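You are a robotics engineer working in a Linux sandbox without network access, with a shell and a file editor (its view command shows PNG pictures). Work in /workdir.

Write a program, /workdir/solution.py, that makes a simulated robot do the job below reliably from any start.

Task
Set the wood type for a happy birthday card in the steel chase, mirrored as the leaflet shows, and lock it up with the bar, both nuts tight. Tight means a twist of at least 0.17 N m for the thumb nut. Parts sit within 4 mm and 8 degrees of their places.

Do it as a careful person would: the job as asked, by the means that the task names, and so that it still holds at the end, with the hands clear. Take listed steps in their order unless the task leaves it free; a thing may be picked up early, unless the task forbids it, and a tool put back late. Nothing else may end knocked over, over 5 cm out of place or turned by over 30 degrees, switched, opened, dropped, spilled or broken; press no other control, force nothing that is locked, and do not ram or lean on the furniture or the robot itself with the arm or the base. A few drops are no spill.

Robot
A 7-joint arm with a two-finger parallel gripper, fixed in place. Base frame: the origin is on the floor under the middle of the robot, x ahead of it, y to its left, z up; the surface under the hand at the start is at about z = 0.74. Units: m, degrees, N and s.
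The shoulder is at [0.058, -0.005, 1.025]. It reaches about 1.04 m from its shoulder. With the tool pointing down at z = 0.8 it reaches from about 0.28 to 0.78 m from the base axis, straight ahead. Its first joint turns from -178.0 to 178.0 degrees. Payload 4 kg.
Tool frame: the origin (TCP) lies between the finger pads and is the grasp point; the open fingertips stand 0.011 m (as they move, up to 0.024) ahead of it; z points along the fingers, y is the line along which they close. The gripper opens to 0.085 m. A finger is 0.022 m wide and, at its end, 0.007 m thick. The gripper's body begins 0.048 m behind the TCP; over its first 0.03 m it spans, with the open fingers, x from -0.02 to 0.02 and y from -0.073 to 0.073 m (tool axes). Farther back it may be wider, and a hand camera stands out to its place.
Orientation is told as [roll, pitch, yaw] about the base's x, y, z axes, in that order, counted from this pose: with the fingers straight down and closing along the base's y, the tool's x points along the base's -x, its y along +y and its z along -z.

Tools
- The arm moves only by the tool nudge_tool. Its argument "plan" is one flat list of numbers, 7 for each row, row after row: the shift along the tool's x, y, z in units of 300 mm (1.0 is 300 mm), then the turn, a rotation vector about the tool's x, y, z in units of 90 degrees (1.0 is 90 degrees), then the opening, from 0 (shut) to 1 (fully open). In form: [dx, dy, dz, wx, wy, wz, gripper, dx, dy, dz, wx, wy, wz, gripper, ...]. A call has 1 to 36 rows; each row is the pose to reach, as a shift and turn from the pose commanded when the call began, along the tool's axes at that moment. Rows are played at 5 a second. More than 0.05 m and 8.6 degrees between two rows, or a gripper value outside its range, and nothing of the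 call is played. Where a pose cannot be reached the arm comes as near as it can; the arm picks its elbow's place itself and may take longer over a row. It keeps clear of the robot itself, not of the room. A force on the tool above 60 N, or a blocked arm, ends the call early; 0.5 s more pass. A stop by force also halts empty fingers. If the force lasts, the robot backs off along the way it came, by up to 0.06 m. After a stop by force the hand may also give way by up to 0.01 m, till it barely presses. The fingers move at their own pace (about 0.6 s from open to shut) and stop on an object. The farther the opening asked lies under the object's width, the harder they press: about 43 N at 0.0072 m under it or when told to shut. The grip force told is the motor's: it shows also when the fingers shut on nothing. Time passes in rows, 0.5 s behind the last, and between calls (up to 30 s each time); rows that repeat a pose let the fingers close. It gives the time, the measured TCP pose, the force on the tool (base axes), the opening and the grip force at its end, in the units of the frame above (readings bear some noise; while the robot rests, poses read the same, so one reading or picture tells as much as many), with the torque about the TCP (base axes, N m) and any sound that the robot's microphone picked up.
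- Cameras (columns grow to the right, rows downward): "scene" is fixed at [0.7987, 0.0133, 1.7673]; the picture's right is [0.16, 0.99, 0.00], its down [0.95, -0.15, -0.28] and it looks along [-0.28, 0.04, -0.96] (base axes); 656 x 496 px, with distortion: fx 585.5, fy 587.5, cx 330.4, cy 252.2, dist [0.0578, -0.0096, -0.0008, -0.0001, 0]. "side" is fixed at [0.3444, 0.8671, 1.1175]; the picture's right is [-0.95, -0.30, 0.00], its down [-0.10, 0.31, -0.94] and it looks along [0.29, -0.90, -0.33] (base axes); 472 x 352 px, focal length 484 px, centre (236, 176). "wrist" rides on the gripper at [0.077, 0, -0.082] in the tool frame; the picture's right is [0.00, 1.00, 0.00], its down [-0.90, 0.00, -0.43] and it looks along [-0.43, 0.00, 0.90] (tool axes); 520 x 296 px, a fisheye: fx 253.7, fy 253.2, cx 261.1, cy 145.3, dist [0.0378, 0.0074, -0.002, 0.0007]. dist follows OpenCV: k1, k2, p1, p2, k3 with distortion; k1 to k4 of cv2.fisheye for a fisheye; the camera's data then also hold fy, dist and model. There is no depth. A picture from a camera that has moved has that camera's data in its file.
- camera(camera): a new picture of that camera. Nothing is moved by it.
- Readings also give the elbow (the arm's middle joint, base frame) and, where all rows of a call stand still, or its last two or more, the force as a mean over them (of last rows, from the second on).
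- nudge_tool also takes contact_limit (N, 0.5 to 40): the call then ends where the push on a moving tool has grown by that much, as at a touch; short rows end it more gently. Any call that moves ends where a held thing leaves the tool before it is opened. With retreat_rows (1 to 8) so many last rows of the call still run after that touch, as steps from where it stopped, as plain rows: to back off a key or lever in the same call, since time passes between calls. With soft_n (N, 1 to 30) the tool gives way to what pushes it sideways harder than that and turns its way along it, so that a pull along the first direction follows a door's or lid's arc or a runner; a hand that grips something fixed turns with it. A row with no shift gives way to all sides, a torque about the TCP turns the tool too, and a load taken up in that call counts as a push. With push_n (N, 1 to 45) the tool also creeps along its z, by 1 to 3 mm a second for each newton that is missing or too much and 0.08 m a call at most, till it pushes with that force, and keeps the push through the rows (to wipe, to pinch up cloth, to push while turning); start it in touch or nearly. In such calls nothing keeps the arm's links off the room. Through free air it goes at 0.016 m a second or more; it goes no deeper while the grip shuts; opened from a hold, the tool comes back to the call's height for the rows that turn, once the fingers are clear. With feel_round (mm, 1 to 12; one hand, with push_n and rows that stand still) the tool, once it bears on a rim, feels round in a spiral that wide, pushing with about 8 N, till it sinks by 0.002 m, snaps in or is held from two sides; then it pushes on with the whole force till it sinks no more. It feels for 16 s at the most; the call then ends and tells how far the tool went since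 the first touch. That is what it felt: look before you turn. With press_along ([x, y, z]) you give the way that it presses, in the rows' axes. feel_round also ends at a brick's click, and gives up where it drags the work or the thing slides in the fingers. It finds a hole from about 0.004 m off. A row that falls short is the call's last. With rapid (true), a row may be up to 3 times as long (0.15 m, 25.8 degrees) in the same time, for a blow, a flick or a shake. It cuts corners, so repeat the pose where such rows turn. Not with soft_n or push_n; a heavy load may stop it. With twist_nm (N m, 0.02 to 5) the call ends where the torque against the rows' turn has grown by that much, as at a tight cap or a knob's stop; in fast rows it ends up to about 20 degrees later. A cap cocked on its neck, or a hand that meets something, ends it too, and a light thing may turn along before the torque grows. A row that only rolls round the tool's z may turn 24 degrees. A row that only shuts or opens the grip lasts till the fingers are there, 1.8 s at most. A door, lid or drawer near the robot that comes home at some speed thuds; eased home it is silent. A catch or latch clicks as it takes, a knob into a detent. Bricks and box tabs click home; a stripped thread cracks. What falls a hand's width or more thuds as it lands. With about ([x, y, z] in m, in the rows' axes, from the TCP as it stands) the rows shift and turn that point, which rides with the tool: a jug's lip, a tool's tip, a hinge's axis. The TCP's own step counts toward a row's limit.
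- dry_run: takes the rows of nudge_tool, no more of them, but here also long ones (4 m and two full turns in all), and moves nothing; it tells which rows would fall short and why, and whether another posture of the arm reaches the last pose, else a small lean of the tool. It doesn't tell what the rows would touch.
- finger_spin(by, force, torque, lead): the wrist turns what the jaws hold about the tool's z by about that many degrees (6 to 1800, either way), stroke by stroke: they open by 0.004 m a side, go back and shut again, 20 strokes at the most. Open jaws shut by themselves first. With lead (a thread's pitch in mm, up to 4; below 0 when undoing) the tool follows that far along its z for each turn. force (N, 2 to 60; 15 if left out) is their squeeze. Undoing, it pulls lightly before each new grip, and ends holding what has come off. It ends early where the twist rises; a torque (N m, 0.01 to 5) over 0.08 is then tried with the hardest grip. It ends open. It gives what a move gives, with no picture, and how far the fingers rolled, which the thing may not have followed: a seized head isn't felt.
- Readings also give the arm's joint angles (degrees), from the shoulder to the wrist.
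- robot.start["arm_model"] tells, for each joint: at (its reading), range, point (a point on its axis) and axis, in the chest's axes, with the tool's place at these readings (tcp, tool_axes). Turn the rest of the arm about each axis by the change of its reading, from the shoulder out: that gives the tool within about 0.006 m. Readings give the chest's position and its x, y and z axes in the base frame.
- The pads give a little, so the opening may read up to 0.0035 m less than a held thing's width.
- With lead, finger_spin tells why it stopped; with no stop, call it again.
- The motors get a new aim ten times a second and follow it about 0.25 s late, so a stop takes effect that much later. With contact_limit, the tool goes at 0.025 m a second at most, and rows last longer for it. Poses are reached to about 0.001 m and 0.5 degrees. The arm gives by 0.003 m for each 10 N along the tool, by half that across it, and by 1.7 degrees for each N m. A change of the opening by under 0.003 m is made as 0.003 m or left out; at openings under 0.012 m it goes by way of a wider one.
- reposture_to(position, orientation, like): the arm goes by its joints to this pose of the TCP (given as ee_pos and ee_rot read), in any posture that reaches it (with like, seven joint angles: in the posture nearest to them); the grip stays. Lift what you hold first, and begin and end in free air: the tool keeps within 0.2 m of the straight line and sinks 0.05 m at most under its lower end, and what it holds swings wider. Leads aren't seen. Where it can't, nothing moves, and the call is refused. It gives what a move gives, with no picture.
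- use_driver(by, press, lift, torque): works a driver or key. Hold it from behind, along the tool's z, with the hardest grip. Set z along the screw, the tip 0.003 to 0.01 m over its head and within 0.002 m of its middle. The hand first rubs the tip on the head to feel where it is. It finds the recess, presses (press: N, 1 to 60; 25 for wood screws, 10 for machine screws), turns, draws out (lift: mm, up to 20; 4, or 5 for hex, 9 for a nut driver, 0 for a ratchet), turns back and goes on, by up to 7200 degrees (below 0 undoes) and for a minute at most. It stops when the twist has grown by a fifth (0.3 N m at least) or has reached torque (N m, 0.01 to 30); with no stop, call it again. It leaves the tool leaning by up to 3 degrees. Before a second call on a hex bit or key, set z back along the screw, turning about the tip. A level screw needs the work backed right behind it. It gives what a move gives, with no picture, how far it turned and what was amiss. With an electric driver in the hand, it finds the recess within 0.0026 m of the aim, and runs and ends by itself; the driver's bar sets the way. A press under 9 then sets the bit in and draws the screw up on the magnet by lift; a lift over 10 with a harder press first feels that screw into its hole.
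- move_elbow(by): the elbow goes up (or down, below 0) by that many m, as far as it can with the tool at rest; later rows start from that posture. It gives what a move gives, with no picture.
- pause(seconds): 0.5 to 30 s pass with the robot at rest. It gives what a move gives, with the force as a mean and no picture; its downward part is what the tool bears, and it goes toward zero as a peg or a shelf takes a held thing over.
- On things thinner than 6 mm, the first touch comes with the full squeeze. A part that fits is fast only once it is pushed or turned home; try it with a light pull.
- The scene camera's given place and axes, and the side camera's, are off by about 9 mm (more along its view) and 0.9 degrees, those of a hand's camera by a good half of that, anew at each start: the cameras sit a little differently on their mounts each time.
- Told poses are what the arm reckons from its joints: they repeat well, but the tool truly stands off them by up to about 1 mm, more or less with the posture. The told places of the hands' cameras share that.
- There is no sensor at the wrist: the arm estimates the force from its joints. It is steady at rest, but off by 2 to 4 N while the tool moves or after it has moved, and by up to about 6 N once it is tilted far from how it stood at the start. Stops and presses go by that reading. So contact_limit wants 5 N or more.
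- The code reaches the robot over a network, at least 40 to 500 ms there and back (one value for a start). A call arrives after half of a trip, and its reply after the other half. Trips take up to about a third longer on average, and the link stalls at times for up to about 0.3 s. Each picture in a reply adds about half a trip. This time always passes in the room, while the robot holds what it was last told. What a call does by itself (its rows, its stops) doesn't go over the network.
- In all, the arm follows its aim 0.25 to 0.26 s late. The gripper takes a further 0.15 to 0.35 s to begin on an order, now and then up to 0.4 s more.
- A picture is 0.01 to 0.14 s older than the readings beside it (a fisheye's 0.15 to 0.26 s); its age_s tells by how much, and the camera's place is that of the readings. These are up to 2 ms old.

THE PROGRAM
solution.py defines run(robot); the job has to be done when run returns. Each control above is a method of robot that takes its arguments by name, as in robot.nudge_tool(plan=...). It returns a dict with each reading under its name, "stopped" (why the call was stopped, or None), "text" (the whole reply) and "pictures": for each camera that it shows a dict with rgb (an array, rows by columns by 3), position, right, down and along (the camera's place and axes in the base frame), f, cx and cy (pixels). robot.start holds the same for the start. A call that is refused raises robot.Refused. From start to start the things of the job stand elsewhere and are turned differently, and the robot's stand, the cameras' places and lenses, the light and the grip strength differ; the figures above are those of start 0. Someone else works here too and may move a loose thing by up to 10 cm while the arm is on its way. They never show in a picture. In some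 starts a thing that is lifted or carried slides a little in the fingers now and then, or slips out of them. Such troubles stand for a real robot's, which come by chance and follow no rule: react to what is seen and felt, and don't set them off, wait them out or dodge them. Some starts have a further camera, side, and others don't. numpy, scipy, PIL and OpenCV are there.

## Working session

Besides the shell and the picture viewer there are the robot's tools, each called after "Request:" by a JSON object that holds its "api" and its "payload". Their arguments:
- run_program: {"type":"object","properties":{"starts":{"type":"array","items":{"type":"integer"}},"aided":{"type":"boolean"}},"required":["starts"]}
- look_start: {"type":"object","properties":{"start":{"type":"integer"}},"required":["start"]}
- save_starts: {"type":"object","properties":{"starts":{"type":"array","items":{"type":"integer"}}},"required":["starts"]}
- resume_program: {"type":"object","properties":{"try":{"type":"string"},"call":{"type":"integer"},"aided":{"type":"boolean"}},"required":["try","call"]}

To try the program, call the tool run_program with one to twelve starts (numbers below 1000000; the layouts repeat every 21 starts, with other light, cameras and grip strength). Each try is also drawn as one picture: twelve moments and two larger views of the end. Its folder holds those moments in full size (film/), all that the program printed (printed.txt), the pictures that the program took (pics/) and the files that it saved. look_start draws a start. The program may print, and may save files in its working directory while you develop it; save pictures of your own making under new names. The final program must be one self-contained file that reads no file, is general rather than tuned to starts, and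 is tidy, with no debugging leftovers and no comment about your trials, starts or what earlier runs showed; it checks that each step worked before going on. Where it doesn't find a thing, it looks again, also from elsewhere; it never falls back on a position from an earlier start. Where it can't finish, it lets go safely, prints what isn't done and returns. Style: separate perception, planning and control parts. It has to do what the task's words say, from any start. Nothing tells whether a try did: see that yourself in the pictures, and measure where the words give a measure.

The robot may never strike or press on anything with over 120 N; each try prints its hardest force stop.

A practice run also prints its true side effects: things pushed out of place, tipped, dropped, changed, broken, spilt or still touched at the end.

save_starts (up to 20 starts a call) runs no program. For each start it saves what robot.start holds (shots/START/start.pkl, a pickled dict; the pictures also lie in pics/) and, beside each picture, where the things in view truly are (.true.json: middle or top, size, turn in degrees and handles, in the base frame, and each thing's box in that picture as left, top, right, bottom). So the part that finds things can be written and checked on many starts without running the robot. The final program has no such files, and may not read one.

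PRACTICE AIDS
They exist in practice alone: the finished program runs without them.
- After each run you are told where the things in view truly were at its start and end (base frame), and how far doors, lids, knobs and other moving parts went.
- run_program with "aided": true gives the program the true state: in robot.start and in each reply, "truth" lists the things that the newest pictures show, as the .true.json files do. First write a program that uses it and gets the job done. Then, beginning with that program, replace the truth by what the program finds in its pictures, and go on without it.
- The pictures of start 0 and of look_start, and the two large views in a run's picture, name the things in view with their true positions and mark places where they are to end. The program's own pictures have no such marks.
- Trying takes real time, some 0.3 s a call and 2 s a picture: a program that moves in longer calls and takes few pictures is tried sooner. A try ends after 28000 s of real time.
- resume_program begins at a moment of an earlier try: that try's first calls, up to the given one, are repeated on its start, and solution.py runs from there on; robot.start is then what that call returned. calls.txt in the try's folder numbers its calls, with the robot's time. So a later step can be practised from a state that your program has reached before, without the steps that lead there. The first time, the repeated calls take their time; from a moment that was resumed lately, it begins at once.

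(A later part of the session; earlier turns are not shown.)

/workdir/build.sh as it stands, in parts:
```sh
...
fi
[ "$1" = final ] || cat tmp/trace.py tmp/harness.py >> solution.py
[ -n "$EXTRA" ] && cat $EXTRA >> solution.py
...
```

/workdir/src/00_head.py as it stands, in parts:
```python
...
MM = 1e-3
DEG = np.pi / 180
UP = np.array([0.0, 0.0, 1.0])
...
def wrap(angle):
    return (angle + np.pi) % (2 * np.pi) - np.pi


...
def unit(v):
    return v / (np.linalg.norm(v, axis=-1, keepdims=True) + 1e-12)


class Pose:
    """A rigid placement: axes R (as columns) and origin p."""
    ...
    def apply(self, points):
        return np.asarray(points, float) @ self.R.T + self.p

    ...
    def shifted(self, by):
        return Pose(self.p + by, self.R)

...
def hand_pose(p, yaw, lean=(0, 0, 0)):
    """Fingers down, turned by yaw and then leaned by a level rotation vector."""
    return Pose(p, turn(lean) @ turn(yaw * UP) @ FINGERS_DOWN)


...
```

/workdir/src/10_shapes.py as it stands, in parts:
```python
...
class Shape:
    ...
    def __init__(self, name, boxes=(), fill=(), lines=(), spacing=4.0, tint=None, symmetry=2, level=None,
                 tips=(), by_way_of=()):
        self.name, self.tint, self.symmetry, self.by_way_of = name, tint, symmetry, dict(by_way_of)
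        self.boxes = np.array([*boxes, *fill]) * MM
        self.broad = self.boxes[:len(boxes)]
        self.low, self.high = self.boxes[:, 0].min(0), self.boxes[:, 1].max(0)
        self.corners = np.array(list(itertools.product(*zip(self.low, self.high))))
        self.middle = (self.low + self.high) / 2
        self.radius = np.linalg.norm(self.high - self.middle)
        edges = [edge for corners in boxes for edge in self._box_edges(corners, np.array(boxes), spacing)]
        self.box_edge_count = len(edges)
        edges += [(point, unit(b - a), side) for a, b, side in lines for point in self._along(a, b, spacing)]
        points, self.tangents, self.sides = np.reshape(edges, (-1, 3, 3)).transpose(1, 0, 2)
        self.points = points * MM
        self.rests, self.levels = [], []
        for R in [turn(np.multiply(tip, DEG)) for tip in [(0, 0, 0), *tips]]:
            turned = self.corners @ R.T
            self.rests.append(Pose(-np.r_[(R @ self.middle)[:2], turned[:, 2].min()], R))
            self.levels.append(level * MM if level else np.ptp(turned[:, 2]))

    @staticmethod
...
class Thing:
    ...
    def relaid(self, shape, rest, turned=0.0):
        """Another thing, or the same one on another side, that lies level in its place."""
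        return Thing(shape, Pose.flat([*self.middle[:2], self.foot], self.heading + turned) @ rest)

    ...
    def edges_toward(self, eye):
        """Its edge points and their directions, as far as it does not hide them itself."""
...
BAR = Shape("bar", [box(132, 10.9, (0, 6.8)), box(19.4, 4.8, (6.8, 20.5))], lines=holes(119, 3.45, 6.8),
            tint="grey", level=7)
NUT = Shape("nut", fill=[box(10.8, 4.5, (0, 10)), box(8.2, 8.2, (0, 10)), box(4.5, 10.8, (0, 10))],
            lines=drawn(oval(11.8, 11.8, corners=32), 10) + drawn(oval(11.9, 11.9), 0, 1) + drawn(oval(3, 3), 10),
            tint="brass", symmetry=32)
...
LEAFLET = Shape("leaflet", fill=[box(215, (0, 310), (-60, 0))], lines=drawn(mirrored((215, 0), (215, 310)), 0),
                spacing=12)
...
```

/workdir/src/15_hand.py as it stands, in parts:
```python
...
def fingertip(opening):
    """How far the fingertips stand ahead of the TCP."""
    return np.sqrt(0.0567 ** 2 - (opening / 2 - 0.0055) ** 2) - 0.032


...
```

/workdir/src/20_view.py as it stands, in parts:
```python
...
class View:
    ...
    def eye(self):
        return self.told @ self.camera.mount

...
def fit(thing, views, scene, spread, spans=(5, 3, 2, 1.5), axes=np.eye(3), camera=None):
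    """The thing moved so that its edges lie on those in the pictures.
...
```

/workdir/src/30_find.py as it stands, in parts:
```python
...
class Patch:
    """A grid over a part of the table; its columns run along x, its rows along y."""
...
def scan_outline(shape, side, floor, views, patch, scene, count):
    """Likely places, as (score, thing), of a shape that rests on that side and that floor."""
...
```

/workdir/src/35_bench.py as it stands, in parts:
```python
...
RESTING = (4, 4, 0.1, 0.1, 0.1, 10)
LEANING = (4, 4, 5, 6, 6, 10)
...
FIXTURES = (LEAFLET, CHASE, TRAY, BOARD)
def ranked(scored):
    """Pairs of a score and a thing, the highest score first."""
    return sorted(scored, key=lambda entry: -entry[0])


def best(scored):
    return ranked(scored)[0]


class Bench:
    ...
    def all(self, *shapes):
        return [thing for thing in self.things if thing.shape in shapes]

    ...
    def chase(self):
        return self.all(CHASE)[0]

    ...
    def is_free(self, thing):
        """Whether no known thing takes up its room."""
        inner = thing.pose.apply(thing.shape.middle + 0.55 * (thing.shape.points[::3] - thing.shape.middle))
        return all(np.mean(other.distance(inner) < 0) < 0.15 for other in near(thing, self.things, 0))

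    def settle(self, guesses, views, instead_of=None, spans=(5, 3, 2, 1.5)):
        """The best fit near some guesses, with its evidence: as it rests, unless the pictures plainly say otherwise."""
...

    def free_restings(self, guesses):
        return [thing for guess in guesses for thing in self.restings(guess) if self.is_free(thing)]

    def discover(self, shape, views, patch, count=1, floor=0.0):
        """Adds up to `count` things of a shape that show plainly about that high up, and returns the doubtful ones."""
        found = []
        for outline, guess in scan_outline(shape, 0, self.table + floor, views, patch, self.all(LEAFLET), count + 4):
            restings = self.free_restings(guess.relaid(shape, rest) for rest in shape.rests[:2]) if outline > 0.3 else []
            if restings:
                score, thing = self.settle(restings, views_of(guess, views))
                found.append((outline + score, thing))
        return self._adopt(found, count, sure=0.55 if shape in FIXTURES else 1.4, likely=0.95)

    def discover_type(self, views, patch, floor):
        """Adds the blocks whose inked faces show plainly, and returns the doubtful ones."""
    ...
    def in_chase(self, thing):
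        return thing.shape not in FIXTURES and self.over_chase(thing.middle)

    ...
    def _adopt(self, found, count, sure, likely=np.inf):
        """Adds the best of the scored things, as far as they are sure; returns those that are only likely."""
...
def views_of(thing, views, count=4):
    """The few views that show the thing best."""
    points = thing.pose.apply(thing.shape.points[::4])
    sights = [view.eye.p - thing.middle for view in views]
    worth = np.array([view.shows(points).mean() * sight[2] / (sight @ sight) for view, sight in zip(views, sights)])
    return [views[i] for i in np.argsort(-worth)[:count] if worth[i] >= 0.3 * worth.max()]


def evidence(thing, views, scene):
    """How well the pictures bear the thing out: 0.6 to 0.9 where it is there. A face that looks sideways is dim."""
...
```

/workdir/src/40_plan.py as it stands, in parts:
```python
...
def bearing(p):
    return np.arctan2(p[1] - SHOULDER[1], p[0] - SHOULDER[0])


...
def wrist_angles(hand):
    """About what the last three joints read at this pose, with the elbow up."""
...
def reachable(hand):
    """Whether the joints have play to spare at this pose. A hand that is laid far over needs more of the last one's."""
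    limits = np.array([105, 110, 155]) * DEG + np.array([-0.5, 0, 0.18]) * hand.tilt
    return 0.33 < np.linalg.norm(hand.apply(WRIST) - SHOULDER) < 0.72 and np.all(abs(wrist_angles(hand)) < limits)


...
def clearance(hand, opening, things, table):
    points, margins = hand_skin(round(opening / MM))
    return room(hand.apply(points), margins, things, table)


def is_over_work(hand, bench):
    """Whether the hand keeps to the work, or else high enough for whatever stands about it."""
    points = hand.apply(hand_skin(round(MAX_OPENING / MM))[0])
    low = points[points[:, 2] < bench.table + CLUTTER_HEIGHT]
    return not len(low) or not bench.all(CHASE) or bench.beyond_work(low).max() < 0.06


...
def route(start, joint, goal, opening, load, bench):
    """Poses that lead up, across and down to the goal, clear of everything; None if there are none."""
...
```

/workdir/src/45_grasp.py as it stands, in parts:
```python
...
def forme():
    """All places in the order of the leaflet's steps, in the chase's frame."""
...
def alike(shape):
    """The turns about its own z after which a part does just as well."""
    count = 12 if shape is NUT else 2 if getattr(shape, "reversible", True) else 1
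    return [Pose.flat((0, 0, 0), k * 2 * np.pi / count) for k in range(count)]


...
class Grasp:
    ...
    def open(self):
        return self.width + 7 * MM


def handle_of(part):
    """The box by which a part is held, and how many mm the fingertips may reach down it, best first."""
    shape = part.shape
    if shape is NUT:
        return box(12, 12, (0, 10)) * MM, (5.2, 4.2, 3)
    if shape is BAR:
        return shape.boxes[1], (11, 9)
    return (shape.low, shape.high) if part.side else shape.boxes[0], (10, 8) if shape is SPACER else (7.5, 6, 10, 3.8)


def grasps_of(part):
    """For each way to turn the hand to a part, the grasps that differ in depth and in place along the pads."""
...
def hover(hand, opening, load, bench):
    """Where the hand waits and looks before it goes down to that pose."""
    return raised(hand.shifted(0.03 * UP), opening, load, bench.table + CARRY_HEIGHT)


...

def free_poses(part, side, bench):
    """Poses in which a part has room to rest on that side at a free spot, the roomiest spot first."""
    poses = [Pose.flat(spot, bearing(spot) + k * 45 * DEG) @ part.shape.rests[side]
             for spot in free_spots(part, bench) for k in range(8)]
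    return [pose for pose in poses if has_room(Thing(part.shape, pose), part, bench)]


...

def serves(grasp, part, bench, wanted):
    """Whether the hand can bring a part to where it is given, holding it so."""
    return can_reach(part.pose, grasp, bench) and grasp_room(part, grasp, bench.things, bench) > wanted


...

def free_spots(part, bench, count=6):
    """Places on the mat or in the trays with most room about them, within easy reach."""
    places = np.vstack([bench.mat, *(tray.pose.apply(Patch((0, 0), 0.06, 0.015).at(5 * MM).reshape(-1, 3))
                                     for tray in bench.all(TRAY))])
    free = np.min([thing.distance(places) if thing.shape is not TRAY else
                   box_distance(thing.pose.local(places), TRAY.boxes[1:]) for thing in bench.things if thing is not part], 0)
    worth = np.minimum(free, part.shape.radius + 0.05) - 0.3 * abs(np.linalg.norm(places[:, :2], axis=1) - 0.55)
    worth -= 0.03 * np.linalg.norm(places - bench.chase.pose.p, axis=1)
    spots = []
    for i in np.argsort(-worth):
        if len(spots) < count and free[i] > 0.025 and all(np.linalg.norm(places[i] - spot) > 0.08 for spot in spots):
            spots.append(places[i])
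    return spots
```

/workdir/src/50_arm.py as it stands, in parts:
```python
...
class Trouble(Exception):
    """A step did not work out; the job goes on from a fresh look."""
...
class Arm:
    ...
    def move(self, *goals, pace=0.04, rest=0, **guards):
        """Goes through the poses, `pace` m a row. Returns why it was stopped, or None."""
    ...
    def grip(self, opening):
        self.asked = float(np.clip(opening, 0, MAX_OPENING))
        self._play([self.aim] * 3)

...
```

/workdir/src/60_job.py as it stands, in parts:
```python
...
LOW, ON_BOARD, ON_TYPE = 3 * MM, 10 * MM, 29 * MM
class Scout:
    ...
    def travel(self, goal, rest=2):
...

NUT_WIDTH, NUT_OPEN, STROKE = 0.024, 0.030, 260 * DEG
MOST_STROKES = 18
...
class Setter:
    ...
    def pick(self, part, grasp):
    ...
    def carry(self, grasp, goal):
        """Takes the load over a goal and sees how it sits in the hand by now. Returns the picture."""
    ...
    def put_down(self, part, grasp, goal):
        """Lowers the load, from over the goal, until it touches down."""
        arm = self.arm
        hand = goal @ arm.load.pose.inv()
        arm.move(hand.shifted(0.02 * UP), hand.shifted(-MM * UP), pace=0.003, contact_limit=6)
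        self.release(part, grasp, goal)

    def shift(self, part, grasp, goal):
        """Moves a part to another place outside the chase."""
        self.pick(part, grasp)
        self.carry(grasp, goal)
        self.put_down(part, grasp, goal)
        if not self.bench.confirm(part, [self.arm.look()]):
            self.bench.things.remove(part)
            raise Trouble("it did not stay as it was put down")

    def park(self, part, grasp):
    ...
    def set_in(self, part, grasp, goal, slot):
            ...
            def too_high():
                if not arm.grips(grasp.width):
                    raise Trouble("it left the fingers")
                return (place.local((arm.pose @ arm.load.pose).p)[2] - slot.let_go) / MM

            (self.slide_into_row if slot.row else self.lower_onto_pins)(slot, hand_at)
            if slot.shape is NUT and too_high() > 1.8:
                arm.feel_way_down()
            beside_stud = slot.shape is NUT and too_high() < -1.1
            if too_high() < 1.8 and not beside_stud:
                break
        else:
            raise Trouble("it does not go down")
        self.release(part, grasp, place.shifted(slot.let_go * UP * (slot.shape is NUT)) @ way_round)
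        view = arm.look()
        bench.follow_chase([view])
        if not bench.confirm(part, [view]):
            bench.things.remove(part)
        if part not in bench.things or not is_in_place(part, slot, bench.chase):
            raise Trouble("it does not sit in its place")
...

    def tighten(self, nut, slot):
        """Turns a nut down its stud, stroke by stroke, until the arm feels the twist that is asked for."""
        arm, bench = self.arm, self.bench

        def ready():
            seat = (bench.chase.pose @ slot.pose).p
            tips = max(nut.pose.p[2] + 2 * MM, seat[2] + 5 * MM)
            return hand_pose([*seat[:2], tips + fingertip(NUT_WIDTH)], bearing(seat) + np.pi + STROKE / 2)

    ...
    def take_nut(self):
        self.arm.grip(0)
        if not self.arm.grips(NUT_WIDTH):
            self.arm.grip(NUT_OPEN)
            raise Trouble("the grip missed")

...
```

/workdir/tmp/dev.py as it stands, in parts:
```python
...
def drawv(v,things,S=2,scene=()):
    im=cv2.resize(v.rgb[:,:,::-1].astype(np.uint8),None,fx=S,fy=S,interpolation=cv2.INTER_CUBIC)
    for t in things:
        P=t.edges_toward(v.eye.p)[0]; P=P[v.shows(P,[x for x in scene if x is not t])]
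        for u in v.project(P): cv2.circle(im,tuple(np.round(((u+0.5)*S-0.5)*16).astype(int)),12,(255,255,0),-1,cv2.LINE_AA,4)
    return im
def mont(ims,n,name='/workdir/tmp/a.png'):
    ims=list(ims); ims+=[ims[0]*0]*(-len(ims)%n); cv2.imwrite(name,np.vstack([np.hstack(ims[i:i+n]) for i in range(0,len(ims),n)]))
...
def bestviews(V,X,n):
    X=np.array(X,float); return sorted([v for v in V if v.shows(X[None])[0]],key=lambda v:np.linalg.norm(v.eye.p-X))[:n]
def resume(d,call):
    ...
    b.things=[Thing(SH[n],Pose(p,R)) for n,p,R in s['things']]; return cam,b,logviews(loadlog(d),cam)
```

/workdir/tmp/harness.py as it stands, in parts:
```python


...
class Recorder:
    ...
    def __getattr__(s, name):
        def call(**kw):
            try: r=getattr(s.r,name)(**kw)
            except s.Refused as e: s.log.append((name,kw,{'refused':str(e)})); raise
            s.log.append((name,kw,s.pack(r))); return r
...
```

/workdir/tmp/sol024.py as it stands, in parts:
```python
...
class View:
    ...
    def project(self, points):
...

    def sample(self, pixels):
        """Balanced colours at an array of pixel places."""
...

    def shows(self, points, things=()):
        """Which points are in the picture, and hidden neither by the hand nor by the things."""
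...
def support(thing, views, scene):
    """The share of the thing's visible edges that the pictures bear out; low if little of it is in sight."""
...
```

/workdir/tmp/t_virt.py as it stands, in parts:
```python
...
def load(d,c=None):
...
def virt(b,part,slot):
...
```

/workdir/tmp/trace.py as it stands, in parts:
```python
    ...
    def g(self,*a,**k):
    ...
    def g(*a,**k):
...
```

```bash
cd /workdir && awk '/^== #/{n=substr($2,2)+0} n>=1300' runs/030_start43/trace.txt | grep -E "^==|adopt \[\('bar|TROUBLE|confirm bar|examined.*'bar" | cut -c1-150 | head -30; cat tmp/t_virt.py; sed -n 1,60p tmp/t_cov.py
```

```text
== #1520 t2934 the bar
  !! TROUBLE #1691 it is not to be found
== #1753 t3382 the bar
  !! TROUBLE #1925 it is not to be found
== #1997 t3858 the bar
   adopt [('bar', 0, '0', '472.1 78.9 756.3')] ['1.40', '1.14', '1.05'] doubt ['bar', 'bar']
== #2009 t3878 the bar
   confirm bar True 0.52 moved 0.3 -4.8 0.0 -0.0 0.0 0.2 slot 1.3 -5.0 -5.8 -4.0 -0.7 0.5
  !! TROUBLE #2014 the grip missed
== #2027 t3909 the bar
   confirm bar True 0.51 moved 0.2 -0.4 0.0 -0.0 -0.0 0.3 slot -6.1 -4.4 -4.3 1.4 -2.8 1.5
  !! TROUBLE #2032 the grip missed
exec(open('/workdir/tmp/dev.py').read())
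import os
def load(d,c=None):
    S=pickle.load(open(f'runs/{d}/states.pkl','rb')); s=S[c or min(S)]; b=Bench(); b.table=s['table']; b.mat=s['mat']
    b.things=[Thing(SH[n],Pose(p,R)) for n,p,R in s['things']]; return b
def virt(b,part,slot):
    out=[];t0=time.time()
    for i in range(6):
        if plan_setting(part,slot,b): return 'ok %s %.0fs'%(out,time.time()-t0)
        r=plan_staging(part,slot,b)
        if not r: break
        h0,h1=part.pose@r[0].hand,r[1]@r[0].hand
        part.pose=r[1]; out.append('%.0f>%.0f s%d r%.2f'%(h0.tilt/DEG,h1.tilt/DEG,part.side,np.hypot(*r[1].p[:2])))
    return 'FAIL %s %.0fs'%(out,time.time()-t0)
if __name__=='__main__' and len(sys.argv)==1:
  for d,c in [('029_start43',260),('029_start43',272),('029_start45',227),('029_start48',500),('029_start48',600),('029_start44',82),('029_start44',178)]:
    b=load(d,c); slots=forme()
    S=[t for t in b.things if t.shape not in FIXTURES and t.side][0]
    slot=[s for s in slots if s.shape is S.shape and not any(is_in_place(t,s,b.chase) for t in b.things)][0]
    print(d,c,S.shape.name,S.side,len(free_spots(S,b)),virt(b,S,slot),flush=True)
import sys; ARG=sys.argv[1:]; sys.argv.append('x')
exec(open('/workdir/tmp/t_virt.py').read())
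class FS:
    def __init__(s,b): s.b=b; s.log=[]
    def go(s,part,g,goal):
        h0,h1=part.pose@g.hand,goal@g.hand; load=Thing(part.shape,g.hand.inv()); s.b.things.remove(part)
        r=route(hover(h0,g.open,load,s.b),wrist_angles(h0)[2],hover(h1,g.width,load,s.b),g.width,load,s.b); s.b.things.append(part)
        s.log.append('%s%s %.0f>%.0f'%('' if r is not None else 'NOROUTE ',part.shape.name,h0.tilt/DEG,h1.tilt/DEG))
    def set_in(s,part,g,goal,slot): s.go(part,g,goal); part.pose=goal.shifted(-slot.let_go*UP)
    def shift(s,part,g,goal): s.go(part,g,goal); part.pose=goal
rng=np.random.default_rng(int(ARG[0])); D=[d for d in sorted(os.listdir('runs')) if d[:3] in('024','027','028','029')]
T0=time.time(); n=0; fails=[]
while time.time()-T0<float(ARG[1]):
    d=D[rng.integers(len(D))]; b=load(d)
    if len(b.things)<26: continue
    j=Job.__new__(Job); j.bench=b; j.slots=forme(); j.tight=set(); j.setter=FS(b)
    k=rng.choice([0,0,*range(1,16),16,17,18])
    for s in j.slots[:k]:
        t=[t for t in b.all(s.shape) if not b.in_chase(t)][0]; t.pose=b.chase.pose@s.pose
    slot=j.slots[k]; part=[t for t in b.all(slot.shape) if not b.in_chase(t)][0]; b.things.remove(part)
    side=rng.choice([0,0,0,1,2,3,4,5]) if slot.row else rng.choice([0,0,1]) if slot.shape is SPACER else 0
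    for _ in range(50):
        u=rng.random(); p=part.middle*(1-u)+u*(b.chase.pose@slot.pose).p+rng.normal(0,0.04,3)
        g=Thing(part.shape,Pose.flat([*p[:2],b.table],rng.uniform(0,6.3))@part.shape.rests[side])
        R=b.restings(g)[:1]
        if R and R[0].slant<35*DEG and all(o.distance(R[0].pose.apply(part.shape.points)).min()>-1*MM and R[0].distance(o.pose.apply(o.shape.points)).min()>-1*MM for o in near(R[0],b.things)): break
    else: continue
    b.things.append(R[0]); desc='%s k%d %s side%d slant%.0f at %s'%(d,k,part.shape.name,side,R[0].slant/DEG,(b.chase.pose.local(R[0].middle)*1e3).round()); snap=[(t.shape.name,t.pose.p,t.pose.R) for t in b.things]
    others=[t for t in b.all(slot.shape) if not b.in_chase(t) and t is not R[0]]
    if others: b.things.remove(others[0]); b.things.append(others[0])
    t0=time.time(); res='LOOP'
    try:
        for i in range(12):
            todo=[s for s in j.slots[:k+1] if not j.occupant(s)]
            if not todo: res='ok'; break
            j.fill(todo[0])
    except Trouble as e: res='FAIL'
    n+=1
    if res!='ok' or len(j.setter.log)>4 or time.time()-t0>25 or 'NOROUTE' in str(j.setter.log):
        print(res,desc,j.setter.log,'%.0fs'%(time.time()-t0),flush=True); fails.append((d,k,snap))
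print(n,'cases'); pickle.dump(fails,open(f'tmp/cov{ARG[0]}.pkl','wb'))
```

```bash
cd /workdir && cat > tmp/ed.py <<'E'
def sub(f,a,b):
    f='/workdir/'+f; s=open(f).read(); assert s.count(a)==1,(f,a,s.count(a)); open(f,'w').write(s.replace(a,b))
E
python - <<'E'
exec(open('/workdir/tmp/ed.py').read())
sub('tmp/harness.py',"        def call(**kw):\n","        def call(**kw):\n            if len(s.log)>globals().get('MAXCALLS',1700): print('CALL CAP'); raise SystemExit\n")
# shapes
sub('src/10_shapes.py','''            self.levels.append(level * MM if level else np.ptp(turned[:, 2]))
''','''            self.levels.append(np.ptp(turned[:, 2]))
        if level:
            self.levels[0] = level * MM
''')
sub('src/10_shapes.py','''            tint="grey", level=7)
''','''            tint="grey", level=7, tips=[(90, 0, 0), (-90, 0, 0)])
NUT_WIDTH = 0.024
''')
sub('src/60_job.py','NUT_WIDTH, NUT_OPEN, STROKE = 0.024, 0.030, 260 * DEG','NUT_OPEN, STROKE = 0.030, 260 * DEG')
# discover
sub('src/35_bench.py','''        for outline, guess in scan_outline(shape, 0, self.table + floor, views, patch, self.all(LEAFLET), count + 4):
            restings = self.free_restings(guess.relaid(shape, rest) for rest in shape.rests[:2]) if outline > 0.3 else []
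            if restings:
                score, thing = self.settle(restings, views_of(guess, views))
                found.append((outline + score, thing))
        return self._adopt(found, count, sure=0.55 if shape in FIXTURES else 1.4, likely=0.95)
''','''        sure = 0.55 if shape in FIXTURES else 1.4
        for side in range(len(shape.rests)):
            for outline, score, thing in self._sightings(shape, side, views, patch, floor, count + 4, 0.3):
                mistakable = shape is BAR and self.in_chase(thing)  # the plate in front of the type looks much like it
                found.append((min(outline + score, sure) if mistakable else outline + score, thing))
        return self._adopt(found, count, sure, likely=0.95)

    def _sightings(self, shape, side, views, patch, floor, count, least):
        """Where a shape may rest on that side: how well the outline matches, the evidence, and the fitted thing."""
        for outline, guess in scan_outline(shape, side, self.table + floor, views, patch, self.all(LEAFLET), count):
            restings = [thing for thing in self.restings(guess) if self.is_free(thing)] if outline > least else []
            if restings:
                yield outline, *self.settle(restings, views_of(guess, views))
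''')
sub('src/35_bench.py','''        found = []
        for side in (1, 3, 5):
            for score, guess in scan_outline(shape, side, self.table + floor, views, patch, self.all(LEAFLET), 30):
                restings = self.free_restings([guess]) if score > 0.45 else []
                if restings:
                    close = views_of(guess, views)
                    thing = self.settle(restings, close)[1]
                    found.append((score + support(thing, close, self.things), thing))
''','''        found = [(outline + support(thing, views_of(thing, views), self.things), thing) for side in (1, 3, 5)
                 for outline, _, thing in self._sightings(shape, side, views, patch, floor, 30, 0.45)]
''')
sub('src/35_bench.py','''    def free_restings(self, guesses):
        return [thing for guess in guesses for thing in self.restings(guess) if self.is_free(thing)]

''','')
sub('src/45_grasp.py','''        return shape.boxes[1], (11, 9)''','''        return shape.boxes[1], (11, 9, 7)''')
# nut turn-over
sub('src/45_grasp.py','''def serves(grasp, part, bench, wanted):''','''def swing_about(place, height):
    """The hand's quarter turn, from laid far over to leaning back, about the middle of a nut that high over a place."""
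    pivot = np.array([-7.5 * MM, 0, fingertip(NUT_WIDTH) - 2 * MM])
    hands = [hand_pose((0, 0, 0), place.yaw, pitch * DEG * place.R[:, 1]) for pitch in range(60, -31, -15)]
    return [hand.shifted(place.p + height * UP - hand.apply(pivot)) for hand in hands]


def plan_turning_over(nut, grasp, bench):
    """A free place for that swing, and the pose in which the nut that is held can be put down there; None if none."""
    for place in free_poses(nut, 0, bench):
        hands = swing_about(place, 6 * MM)[:1] + swing_about(place, 13 * MM) + swing_about(place, 0.05)
        if all(reachable(hand) and is_over_work(hand, bench) and clearance(hand, grasp.open, bench.things, bench.table) > 0
               for hand in hands):
            for goal in (place @ other for other in alike(NUT)):
                if serves(grasp, Thing(NUT, goal), bench, -MM):
                    return place, goal
    return None


def serves(grasp, part, bench, wanted):''')
sub('src/60_job.py','''        self.pick(part, grasp)
        for dx, dy in [''','''        self.pick(part, grasp)
        slid_down = 0
        for dx, dy in [''')
sub('src/60_job.py','''            beside_stud = slot.shape is NUT and too_high() < -1.1
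            if too_high() < 1.8 and not beside_stud:
                break
''','''            if slot.shape is NUT and too_high() < -1.1:
                slid_down += 1
            elif too_high() < 1.8:
                break
            if slid_down == 2:
                self.turn_over(part, grasp)
                raise Trouble("it does not take the thread")
''')
sub('src/60_job.py','''    def tighten(self, nut, slot):''','''    def turn_over(self, nut, grasp):
        """Puts down the nut that is held, stands it on its rim, takes it anew and lays it on its other face."""
        arm, bench = self.arm, self.bench
        plan = plan_turning_over(nut, grasp, bench)
        if not plan:
            raise Trouble("there is no room to turn it over")
        self.deliver(nut, grasp, plan[1])
        place = Pose([*nut.pose.p[:2], plan[0].p[2]], plan[0].R)
        flat, on_rim, aloft = (swing_about(place, height * MM) for height in (5.3, 12.3, 20))
        self.scout.travel(hover(flat[0], grasp.open, None, bench))
        for approach in (flat[:1], on_rim[::-1]):
            if arm.move(*approach, pace=0.005, contact_limit=10):
                raise Trouble("the hand met something")
            self.take_nut()
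            arm.move(*aloft, pace=0.005)
            arm.move(on_rim[-1], pace=0.002, contact_limit=6)
            arm.grip(NUT_OPEN)

    def tighten(self, nut, slot):''')
sub('src/60_job.py','''        self.pick(part, grasp)
        self.carry(grasp, goal)
        self.put_down(part, grasp, goal)
''','''        self.pick(part, grasp)
        self.deliver(part, grasp, goal)

    def deliver(self, part, grasp, goal):
        self.carry(grasp, goal)
        self.put_down(part, grasp, goal)
''')
E
cat > tmp/t_to.py <<'E'
import sys; sys.argv.append('x')
exec(open('/workdir/tmp/t_virt.py').read())
import os
for d in sorted(os.listdir('runs')):
    if d[:3] not in ('024','027'): continue
    S=pickle.load(open(f'runs/{d}/states.pkl','rb')); b=load(d,max(S))
    if not b.all(NUT): continue
    n=b.all(NUT)[-1]; b.things.remove(n); g=next(grasps_of(n))[0]; t0=time.time(); r=plan_turning_over(n,g,b)
    if r:
        H=swing_about(r[0],12.3*MM); n.pose=r[1]; b.things.append(n)
        ro=route(hover(r[1]@g.hand,g.open,None,b),0,hover(swing_about(r[0],5.3*MM)[0],g.open,None,b),g.open,None,b)
    print(d,r and (r[0].p*1e3,round(wrap(r[0].yaw-bearing(r[0].p))/DEG),[(wrist_angles(h)/DEG).round() for h in (H[0],H[4],H[-1])],ro is not None),'%.1f'%(time.time()-t0))
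E
timeout 300 python -u tmp/t_to.py
```

```text
024_start21 None 0.2
024_start23 (array([ 570.22, -259.99,  745.44]), 90, [array([  51.,   87., -138.]), array([  0.,  51., -89.]), array([-32.,  63., -55.])], True) 0.2
024_start26 (array([480.  , -30.  , 739.75]), 90, [array([  48.,   75., -159.]), array([ -0.,  31., -89.]), array([-39.,  48., -36.])], True) 0.1
024_start54 (array([569.45, 260.93, 745.15]), -90, [array([-51.,  87., 138.]), array([ 0., 51., 89.]), array([32., 63., 55.])], True) 0.2
024_start71 None 0.2
024_start72 (array([ 510.  , -210.  ,  740.05]), 90, [array([  50.,   81., -150.]), array([ -0.,  40., -89.]), array([-35.,  54., -46.])], True) 0.1
024_start74 (array([555.  ,  15.  , 740.06]), -90, [array([-50.,  81., 150.]), array([-0., 40., 89.]), array([36., 54., 45.])], True) 0.2
024_start81 (array([ 620.01, -294.93,  744.95]), 90, [array([  52.,   94., -126.]), array([  0.,  61., -89.]), array([-31.,  71., -62.])], True) 0.1
027_start24 None 0.2
027_start25 (array([555.,   0., 740.]), 90, [array([  50.,   81., -150.]), array([  0.,  40., -89.]), array([-36.,  54., -45.])], True) 0.1
027_start27 (array([569.95, 260.99, 744.84]), -90, [array([-51.,  87., 138.]), array([-0., 51., 89.]), array([32., 63., 55.])], True) 0.2
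027_start28 (array([465., -45., 740.]), 90, [array([  48.,   74., -161.]), array([ -0.,  29., -89.]), array([-39.,  46., -34.])], True) 0.2
027_start31 (array([615.  , 150.  , 738.01]), 90, [array([  51.,   87., -138.]), array([ -0.,  50., -89.]), array([-33.,  63., -55.])], True) 0.2
027_start34 (array([600., 210., 740.]), 90, [array([  51.,   88., -137.]), array([  0.,  51., -89.]), array([-32.,  64., -55.])], True) 0.2
027_start35 (array([465.,  90., 740.]), -90, [array([-48.,  75., 160.]), array([ 0., 30., 89.]), array([39., 47., 35.])], True) 0.5
027_start36 (array([465.  ,   0.  , 739.52]), 90, [array([  48.,   74., -161.]), array([  0.,  29., -89.]), array([-40.,  46., -34.])], True) 0.5
```

```bash
cd /workdir && cat > tmp/t43.py <<'E'
import sys; sys.argv.append('x')
exec(open('/workdir/tmp/t_virt.py').read())
cam,b,V=resume('030_start43',648)
W=[v for v in V if 648<v.call<874]
X=np.array([0.62,0.1,0.755])
for grp in ([v for v in V if v.call in (628,630,632)],):
    pass
# groups of three views from look_again
calls=[v.call for v in W]; print(calls[:40])
for v0 in bestviews(W,X,8):
    i=W.index(v0); vs=W[max(i-1,0):i+2]; n=len(b.things); t0=time.time()
    d=b.discover(BAR,vs,Patch(X[:2],0.33,3*MM),floor=ON_BOARD)
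    print([v.call for v in vs],[(t.side,t.middle*1e3,round(t.slant/DEG),round(evidence(t,vs,b.things),2)) for t in b.things[n:]],'doubt',[(t.side,t.middle*1e3) for t in d][:3],'%.0fs'%(time.time()-t0),flush=True)
    got=b.things[n:]; del b.things[n:]
    if got: G=got[0]
b.things.append(G); print(virt(b,G,forme()[16]))
E
timeout 500 python -u tmp/t43.py
```

```text
[650, 652, 654, 656, 658, 660, 662, 664, 666, 668, 670, 672, 674, 676, 678, 680, 682, 684, 686, 688, 690, 692, 694, 696, 698, 700, 702, 704, 706, 708, 710, 712, 714, 716, 718, 720, 722, 724, 726, 728]
[694, 696, 698] [] doubt [(0, array([470.96,  77.68, 750.05]))] 5s
[662, 664, 666] [] doubt [(0, array([471.1 ,  77.58, 750.14])), (2, array([ 495.06, -209.55,  761.94])), (2, array([593.38, -63.23, 756.96]))] 4s
[742, 744, 746] [] doubt [(0, array([474.5 ,  77.54, 756.3 ]))] 4s
[726, 728, 730] [] doubt [(0, array([471.21,  77.79, 750.65])), (1, array([ 508.58, -212.31,  761.93])), (2, array([ 494.82, -208.34,  761.94]))] 4s
[710, 712, 714] [] doubt [(1, array([755.92, 125.29, 752.32])), (0, array([471.21,  77.58, 750.81])), (2, array([742.56, 125.12, 759.63]))] 4s
[803, 805, 807] [] doubt [(1, array([635.62,  99.6 , 764.83])), (2, array([622.01,  93.41, 750.9 ]))] 3s
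[795, 797, 799] [] doubt [(2, array([776.2 , 138.86, 750.9 ])), (2, array([774.9 ,  40.86, 750.89])), (1, array([625.89,  98.18, 749.84]))] 2s
[823, 825, 827] [] doubt [(2, array([480.27,  98.38, 756.98])), (2, array([488.65,   0.5 , 766.06])), (1, array([496.59, 101.62, 766.47]))] 2sTraceback (most recent call last):
  File "/workdir/tmp/t43.py", line 16, in <module>
    b.things.append(G); print(virt(b,G,forme()[16]))
                    ^
NameError: name 'G' is not defined
```

```bash
cd /workdir && python - <<'E'
exec(open('/workdir/tmp/ed.py').read())
sub('src/45_grasp.py','''def free_poses(part, side, bench):
    """Poses in which a part has room to rest on that side at a free spot, the roomiest spot first."""
    poses = [Pose.flat(spot, bearing(spot) + k * 45 * DEG) @ part.shape.rests[side]
             for spot in free_spots(part, bench) for k in range(8)]''','''def free_poses(part, side, bench, spots=6, headings=8):
    """Poses in which a part has room to rest on that side at a free spot, the roomiest spot first."""
    poses = [Pose.flat(spot, bearing(spot) + k * 2 * np.pi / headings) @ part.shape.rests[side]
             for spot in free_spots(part, bench, spots) for k in range(headings)]''')
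sub('src/45_grasp.py','def free_spots(part, bench, count=6):','def free_spots(part, bench, count):')
sub('src/45_grasp.py','for place in free_poses(nut, 0, bench):','for place in free_poses(nut, 0, bench, spots=15, headings=24):')
E
timeout 300 python -u tmp/t_to.py | cut -c1-100
cat > tmp/t43.py <<'E'
import sys; sys.argv.append('x')
exec(open('/workdir/tmp/t_virt.py').read())
cam,b,V=resume('030_start43',648)
W=[v for v in V if 648<v.call<874]
X=np.array([0.62,0.1,0.755])
ims=[]
vs=[v for v in W if v.call in (803,805,807)]
S=list(b._sightings(BAR,2,vs,Patch(X[:2],0.33,3*MM),ON_BOARD,5,0.3))
T=min(S,key=lambda s:np.linalg.norm(s[2].middle-X))[2]
best4=views_of(T,W); T=fit(T,best4,b.things,RESTING); print(T.middle,T.heading/DEG,support(T,best4,b.things))
for v in W:
    P=T.edges_toward(v.eye.p)[0]; f=v.shows(P,b.things).mean()
    if f>0.5: print(v.call,'%.2f %.2f'%(f,support(T,[v],b.things)),end=' | ')
print()
for grp in [(650,652,654),(803,805,807),(795,797,799),(710,712,714)]:
    vs=[v for v in W if v.call in grp]
    for side in (0,1,2): print(grp,side,[('%.2f %.2f'%(o,s),(t.middle*1e3).round()) for o,s,t in b._sightings(BAR,side,vs,Patch(X[:2],0.33,3*MM),ON_BOARD,5,0.3)])
mont([drawv(v,[T],1,b.things) for v in best4],2)
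b.things.append(T); print(virt(b,T,forme()[16]))
E
timeout 500 python -u tmp/t43.py
```

```text
024_start21 (array([435.  , 105.  , 739.42]), 60, [array([  30.,   92., -159.]), array([   0.,   26.
024_start23 (array([ 570.22, -259.99,  745.44]), 75, [array([  45.,  105., -133.]), array([   0.,   
024_start26 (array([480.  , -30.  , 739.75]), 90, [array([  48.,   75., -159.]), array([ -0.,  31., 
024_start54 (array([569.45, 260.93, 745.15]), -90, [array([-51.,  87., 138.]), array([ 0., 51., 89.]
024_start71 (array([620.55, 260.85, 745.21]), -90, [array([-52.,  92., 130.]), array([ 0., 58., 89.]
024_start72 (array([ 510.  , -210.  ,  740.05]), 60, [array([  35.,  108., -146.]), array([   0.,   
024_start74 (array([555.  ,  15.  , 740.06]), -105, [array([-62.,  69., 156.]), array([ 0., 40., 74.
024_start81 (array([ 620.01, -294.93,  744.95]), 90, [array([  52.,   94., -126.]), array([  0.,  61
027_start24 (array([ 465.  , -105.  ,  739.79]), -60, [array([-31.,  96., 156.]), array([ -0.,  30.,
027_start25 (array([555.,   0., 740.]), 60, [array([  35.,  108., -146.]), array([   0.,   39., -119
027_start27 (array([569.95, 260.99, 744.84]), -90, [array([-51.,  87., 138.]), array([-0., 51., 89.]
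027_start28 (array([450., 225., 740.]), -105, [array([-61.,  68., 162.]), array([-0., 34., 74.]), ar
027_start31 (array([615.  , 150.  , 738.01]), 75, [array([  45.,  106., -132.]), array([  -0.,   50.
027_start34 (array([510., 210., 740.]), 60, [array([  35.,  108., -146.]), array([   0.,   39., -119
027_start35 (array([465., 180., 740.]), -105, [array([-61.,  67., 163.]), array([-0., 33., 74.]), ar
027_start36 (array([ 465.  , -180.  ,  739.52]), 105, [array([  61.,   67., -163.]), array([  0.,  3
[0.62 0.09 0.75] 88.33073120056063 0.2222475254098403
664 0.66 0.20 | 680 0.72 0.24 | 682 0.87 0.22 | 684 0.72 0.10 | 686 0.73 0.17 | 696 0.66 0.22 | 698 0.85 0.29 | 700 0.80 0.14 | 702 0.53 0.15 | 712 0.67 0.21 | 718 0.58 0.17 | 724 0.65 0.07 | 728 0.68 0.22 | 730 0.73 0.24 | 732 0.97 0.13 | 734 0.74 0.16 | 740 0.68 0.08 | 744 0.66 0.24 | 752 0.75 0.19 | 754 0.52 0.11 | 756 0.79 0.20 | 791 0.64 0.26 | 795 0.64 0.27 | 797 1.00 0.22 | 799 0.92 0.19 | 801 0.57 0.31 | 803 0.93 0.19 | 821 0.54 0.31 | 825 0.54 0.21 | 
(650, 652, 654) 0 [('0.97 0.42', array([473.,  82., 756.]))]
(650, 652, 654) 1 [('0.61 0.23', array([469.,  71., 757.])), ('0.44 0.42', array([ 503., -201.,  766.])), ('0.41 0.32', array([500., -81., 760.]))]
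(650, 652, 654) 2 [('0.59 0.28', array([463.,  71., 755.])), ('0.44 0.47', array([ 492., -201.,  755.]))]
(803, 805, 807) 0 [('0.58 0.31', array([586.,  66., 766.])), ('0.38 0.32', array([770.,  45., 750.])), ('0.34 0.39', array([568., -67., 761.])), ('0.32 0.43', array([469., 196., 756.])), ('0.31 0.17', array([ 705., -143.,  760.]))]
(803, 805, 807) 1 [('0.80 0.39', array([636., 100., 765.])), ('0.44 0.42', array([568., -71., 757.])), ('0.43 0.19', array([ 705., -159.,  762.])), ('0.41 0.37', array([ 704., -101.,  761.]))]
(803, 805, 807) 2 [('0.83 0.28', array([622.,  93., 751.])), ('0.44 0.42', array([568., -71., 757.])), ('0.42 0.23', array([ 691., -161.,  762.])), ('0.40 0.27', array([691., -96., 762.]))]
(795, 797, 799) 0 [('0.59 0.44', array([583.,  83., 766.]))]
(795, 797, 799) 1 [('0.74 0.40', array([626.,  98., 750.])), ('0.42 0.22', array([708., 301., 762.])), ('0.41 0.32', array([707., 403., 762.]))]
(795, 797, 799) 2 [('0.81 0.35', array([775.,  41., 751.])), ('0.80 0.37', array([776., 139., 751.])), ('0.75 0.31', array([615., 102., 751.])), ('0.45 0.25', array([701., 310., 762.])), ('0.42 0.30', array([702., 401., 763.]))]
(710, 712, 714) 0 [('0.84 0.49', array([471.,  78., 751.])), ('0.71 0.37', array([770., 116., 750.])), ('0.55 0.41', array([630., 124., 754.])), ('0.38 0.39', array([601., 272., 750.])), ('0.33 0.39', array([592., -50., 764.]))]
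(710, 712, 714) 1 [('0.64 0.17', array([621., 110., 751.])), ('0.63 0.73', array([756., 125., 752.])), ('0.51 0.28', array([493.,  76., 766.])), ('0.48 0.55', array([593., -63., 757.])), ('0.45 0.20', array([503., -97., 766.]))]
(710, 712, 714) 2 [('0.65 0.53', array([743., 125., 760.])), ('0.61 0.17', array([607., 104., 751.])), ('0.51 0.26', array([480.,  77., 767.])), ('0.46 0.61', array([ 495., -210.,  762.])), ('0.46 0.55', array([593., -63., 757.]))]
ok ['0>0 s2 r0.40', '50>40 s0 r0.40'] 1s
```

View /workdir/tmp/a.png

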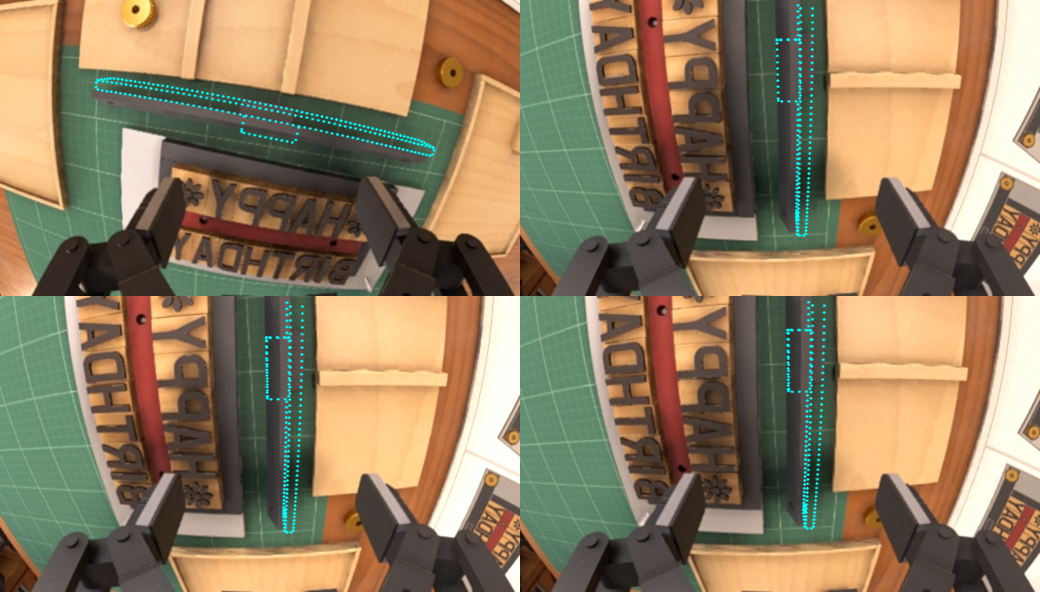

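```bash
cd /workdir && cat > tmp/t43.py <<'E'
import sys; sys.argv.append('x')
exec(open('/workdir/tmp/t_virt.py').read())
cam,b,V=resume('030_start43',648)
W=[v for v in V if 648<v.call<874]
X=np.array([0.62,0.1,0.755])
vs=[v for v in W if v.call in (795,797,799)]
T=next(b._sightings(BAR,1,vs,Patch(X[:2],0.33,3*MM),ON_BOARD,5,0.3))[2]
best4=[v for v in W if v.call in (682,698,732,797,799,803)]
R=[]
for dx in range(-12,13,3):
  for dy in (-12,-6,0,6,12):
    t=fit(Thing(BAR,T.pose.shifted([dx*MM,dy*MM,0])),best4,b.things,LEANING,(8,5,3,2,1.5)); R.append((support(t,best4,b.things),t))
for s,t in ranked(R)[:30:3]: print('%.2f'%s,t.middle*1e3,round(t.heading/DEG,1),round(t.slant/DEG,1),t.side)
T=best(R)[1]
mont([drawv(v,[T],1,b.things) for v in best4],3); pickle.dump((T.pose.p,T.pose.R),open('tmp/bar43.pkl','wb'))
for v in W:
    P=T.edges_toward(v.eye.p)[0]; f=v.shows(P,b.things).mean()
    if f>0.5: print(v.call,'%.2f %.2f'%(f,support(T,[v],b.things)),end=' | ')
E
timeout 500 python -u tmp/t43.py
```

```text
0.53 [623.39  97.8  748.97] 88.4 23.7 1
0.52 [623.4   97.78 749.27] 88.4 24.2 1
0.49 [623.46  97.78 749.57] 88.5 24.4 1
0.44 [623.86 107.93 750.01] 88.6 24.5 1
0.43 [623.33  87.68 750.22] 88.6 24.6 1
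0.31 [615.08  98.54 759.44] 87.3 14.8 1
0.31 [614.93  85.29 760.05] 87.3 15.4 1
0.30 [617.64 109.13 756.82] 88.6 15.8 1
0.30 [633.05 109.53 747.78] 88.5 11.2 1
0.30 [633.16  93.74 749.73] 88.7 11.3 1
664 0.64 0.54 | 680 0.71 0.54 | 682 0.94 0.48 | 684 0.56 0.81 | 686 0.78 0.62 | 696 0.64 0.52 | 698 0.82 0.65 | 700 0.82 0.64 | 702 0.51 0.58 | 712 0.64 0.53 | 718 0.56 0.65 | 724 0.63 0.78 | 728 0.66 0.55 | 730 0.72 0.52 | 732 0.94 0.50 | 734 0.72 0.59 | 740 0.71 0.74 | 744 0.66 0.49 | 752 0.75 0.45 | 754 0.54 0.36 | 756 0.80 0.55 | 791 0.63 0.58 | 795 0.67 0.57 | 797 1.00 0.42 | 799 0.95 0.35 | 801 0.56 0.67 | 803 0.92 0.81 | 825 0.52 0.48 | 
```

View /workdir/tmp/a.png

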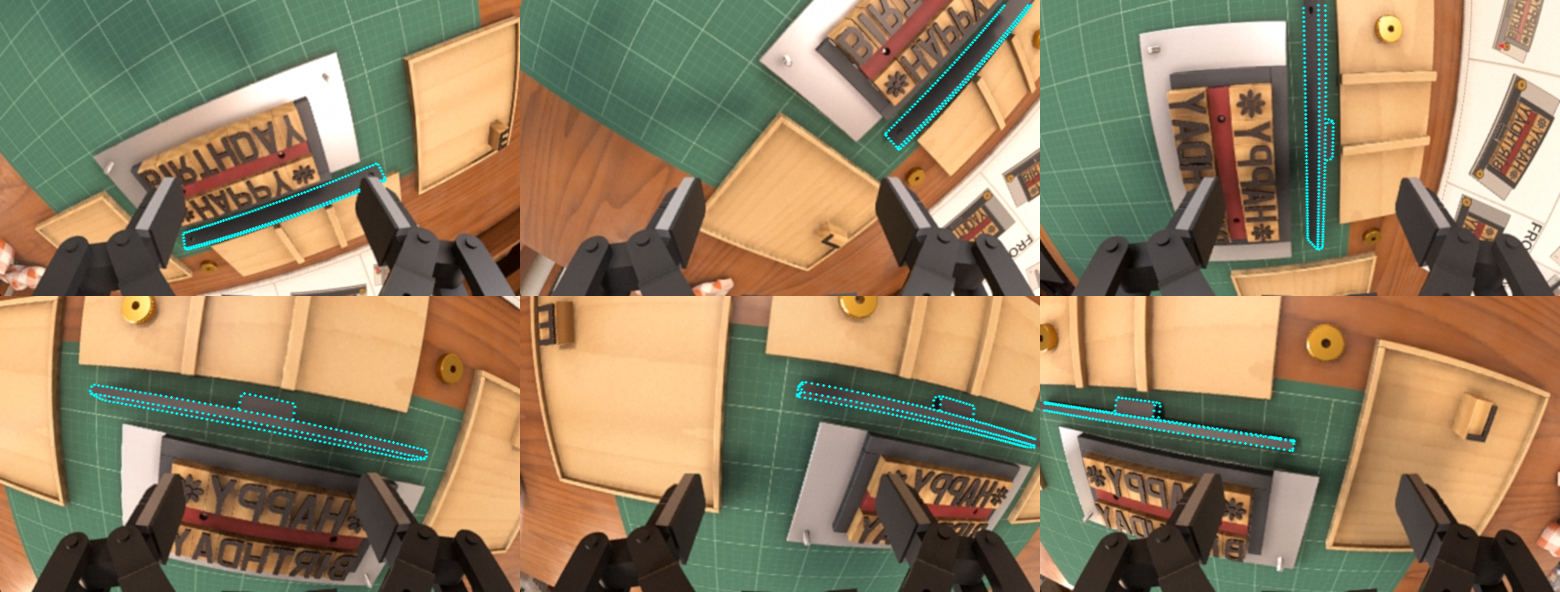

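```bash
cd /workdir && cat > tmp/t_col.py <<'E'
exec(open('/workdir/tmp/dev.py').read())
import os
top=np.array([(x,y,6.8) for x in [*range(-110,-24,6),*range(25,111,6)] for y in (-6,0,6)])*MM
for d in sorted(os.listdir('/workdir/runs')):
    if d[:3] not in ('027','024','030') or not os.path.exists(f'/workdir/runs/{d}/states.pkl'): continue
    S=pickle.load(open(f'/workdir/runs/{d}/states.pkl','rb')); ks=sorted(S)
    cam,b,V=resume(d,ks[0]); A=[];B=[];C=[]
    def med(v,P,things):
        s=v.shows(P,things); return np.median(v.sample(v.project(P[s])),0) if s.mean()>0.5 and unit(v.eye.p-P.mean(0))[2]>0.6 else None
    for v in V:
        if v.call<ks[0] and b.all(BAR):
            A.append(med(v,b.all(BAR)[0].pose.apply(top),b.all(LEAFLET))); B.append(med(v,(b.chase.pose@forme()[16].pose).apply(top-[0,0,0.0068]),b.all(LEAFLET)))
    cam,b,V=resume(d,ks[-1]); bars=[t for t in b.all(BAR) if b.in_chase(t)]
    if bars: C=[med(v,bars[0].pose.apply(top),b.things) for v in V if v.call>ks[-1]-8]
    f=lambda A:np.percentile([a[1] for a in A if a is not None] or [0],[0,10,50,90,100]).round()
    print(d,'bar',f(A),'plate',f(B),'in slot',f(C))
E
timeout 500 python -u tmp/t_col.py
```

```text
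024_start21 bar [ 73.  83.  93. 113. 128.] plate [117. 135. 167. 224. 224.] in slot [ 71.  73.  98. 113. 117.]
024_start23 bar [ 92.  94. 110. 124. 130.] plate [125. 125. 163. 226. 229.] in slot [ 80.  83.  90.  98. 100.]
024_start26 bar [105. 118. 124. 144. 156.] plate [114. 143. 210. 257. 269.] in slot [ 84.  99. 114. 127. 134.]
024_start54 bar [ 89.  90.  98. 109. 110.] plate [126. 132. 167. 225. 227.] in slot [64. 67. 85. 93. 94.]
024_start71 bar [ 95.  99. 111. 124. 133.] plate [132. 156. 173. 219. 233.] in slot [ 60.  66.  88. 107. 111.]bash:  7522 Killed                     timeout 500 python -u tmp/t_col.py
```

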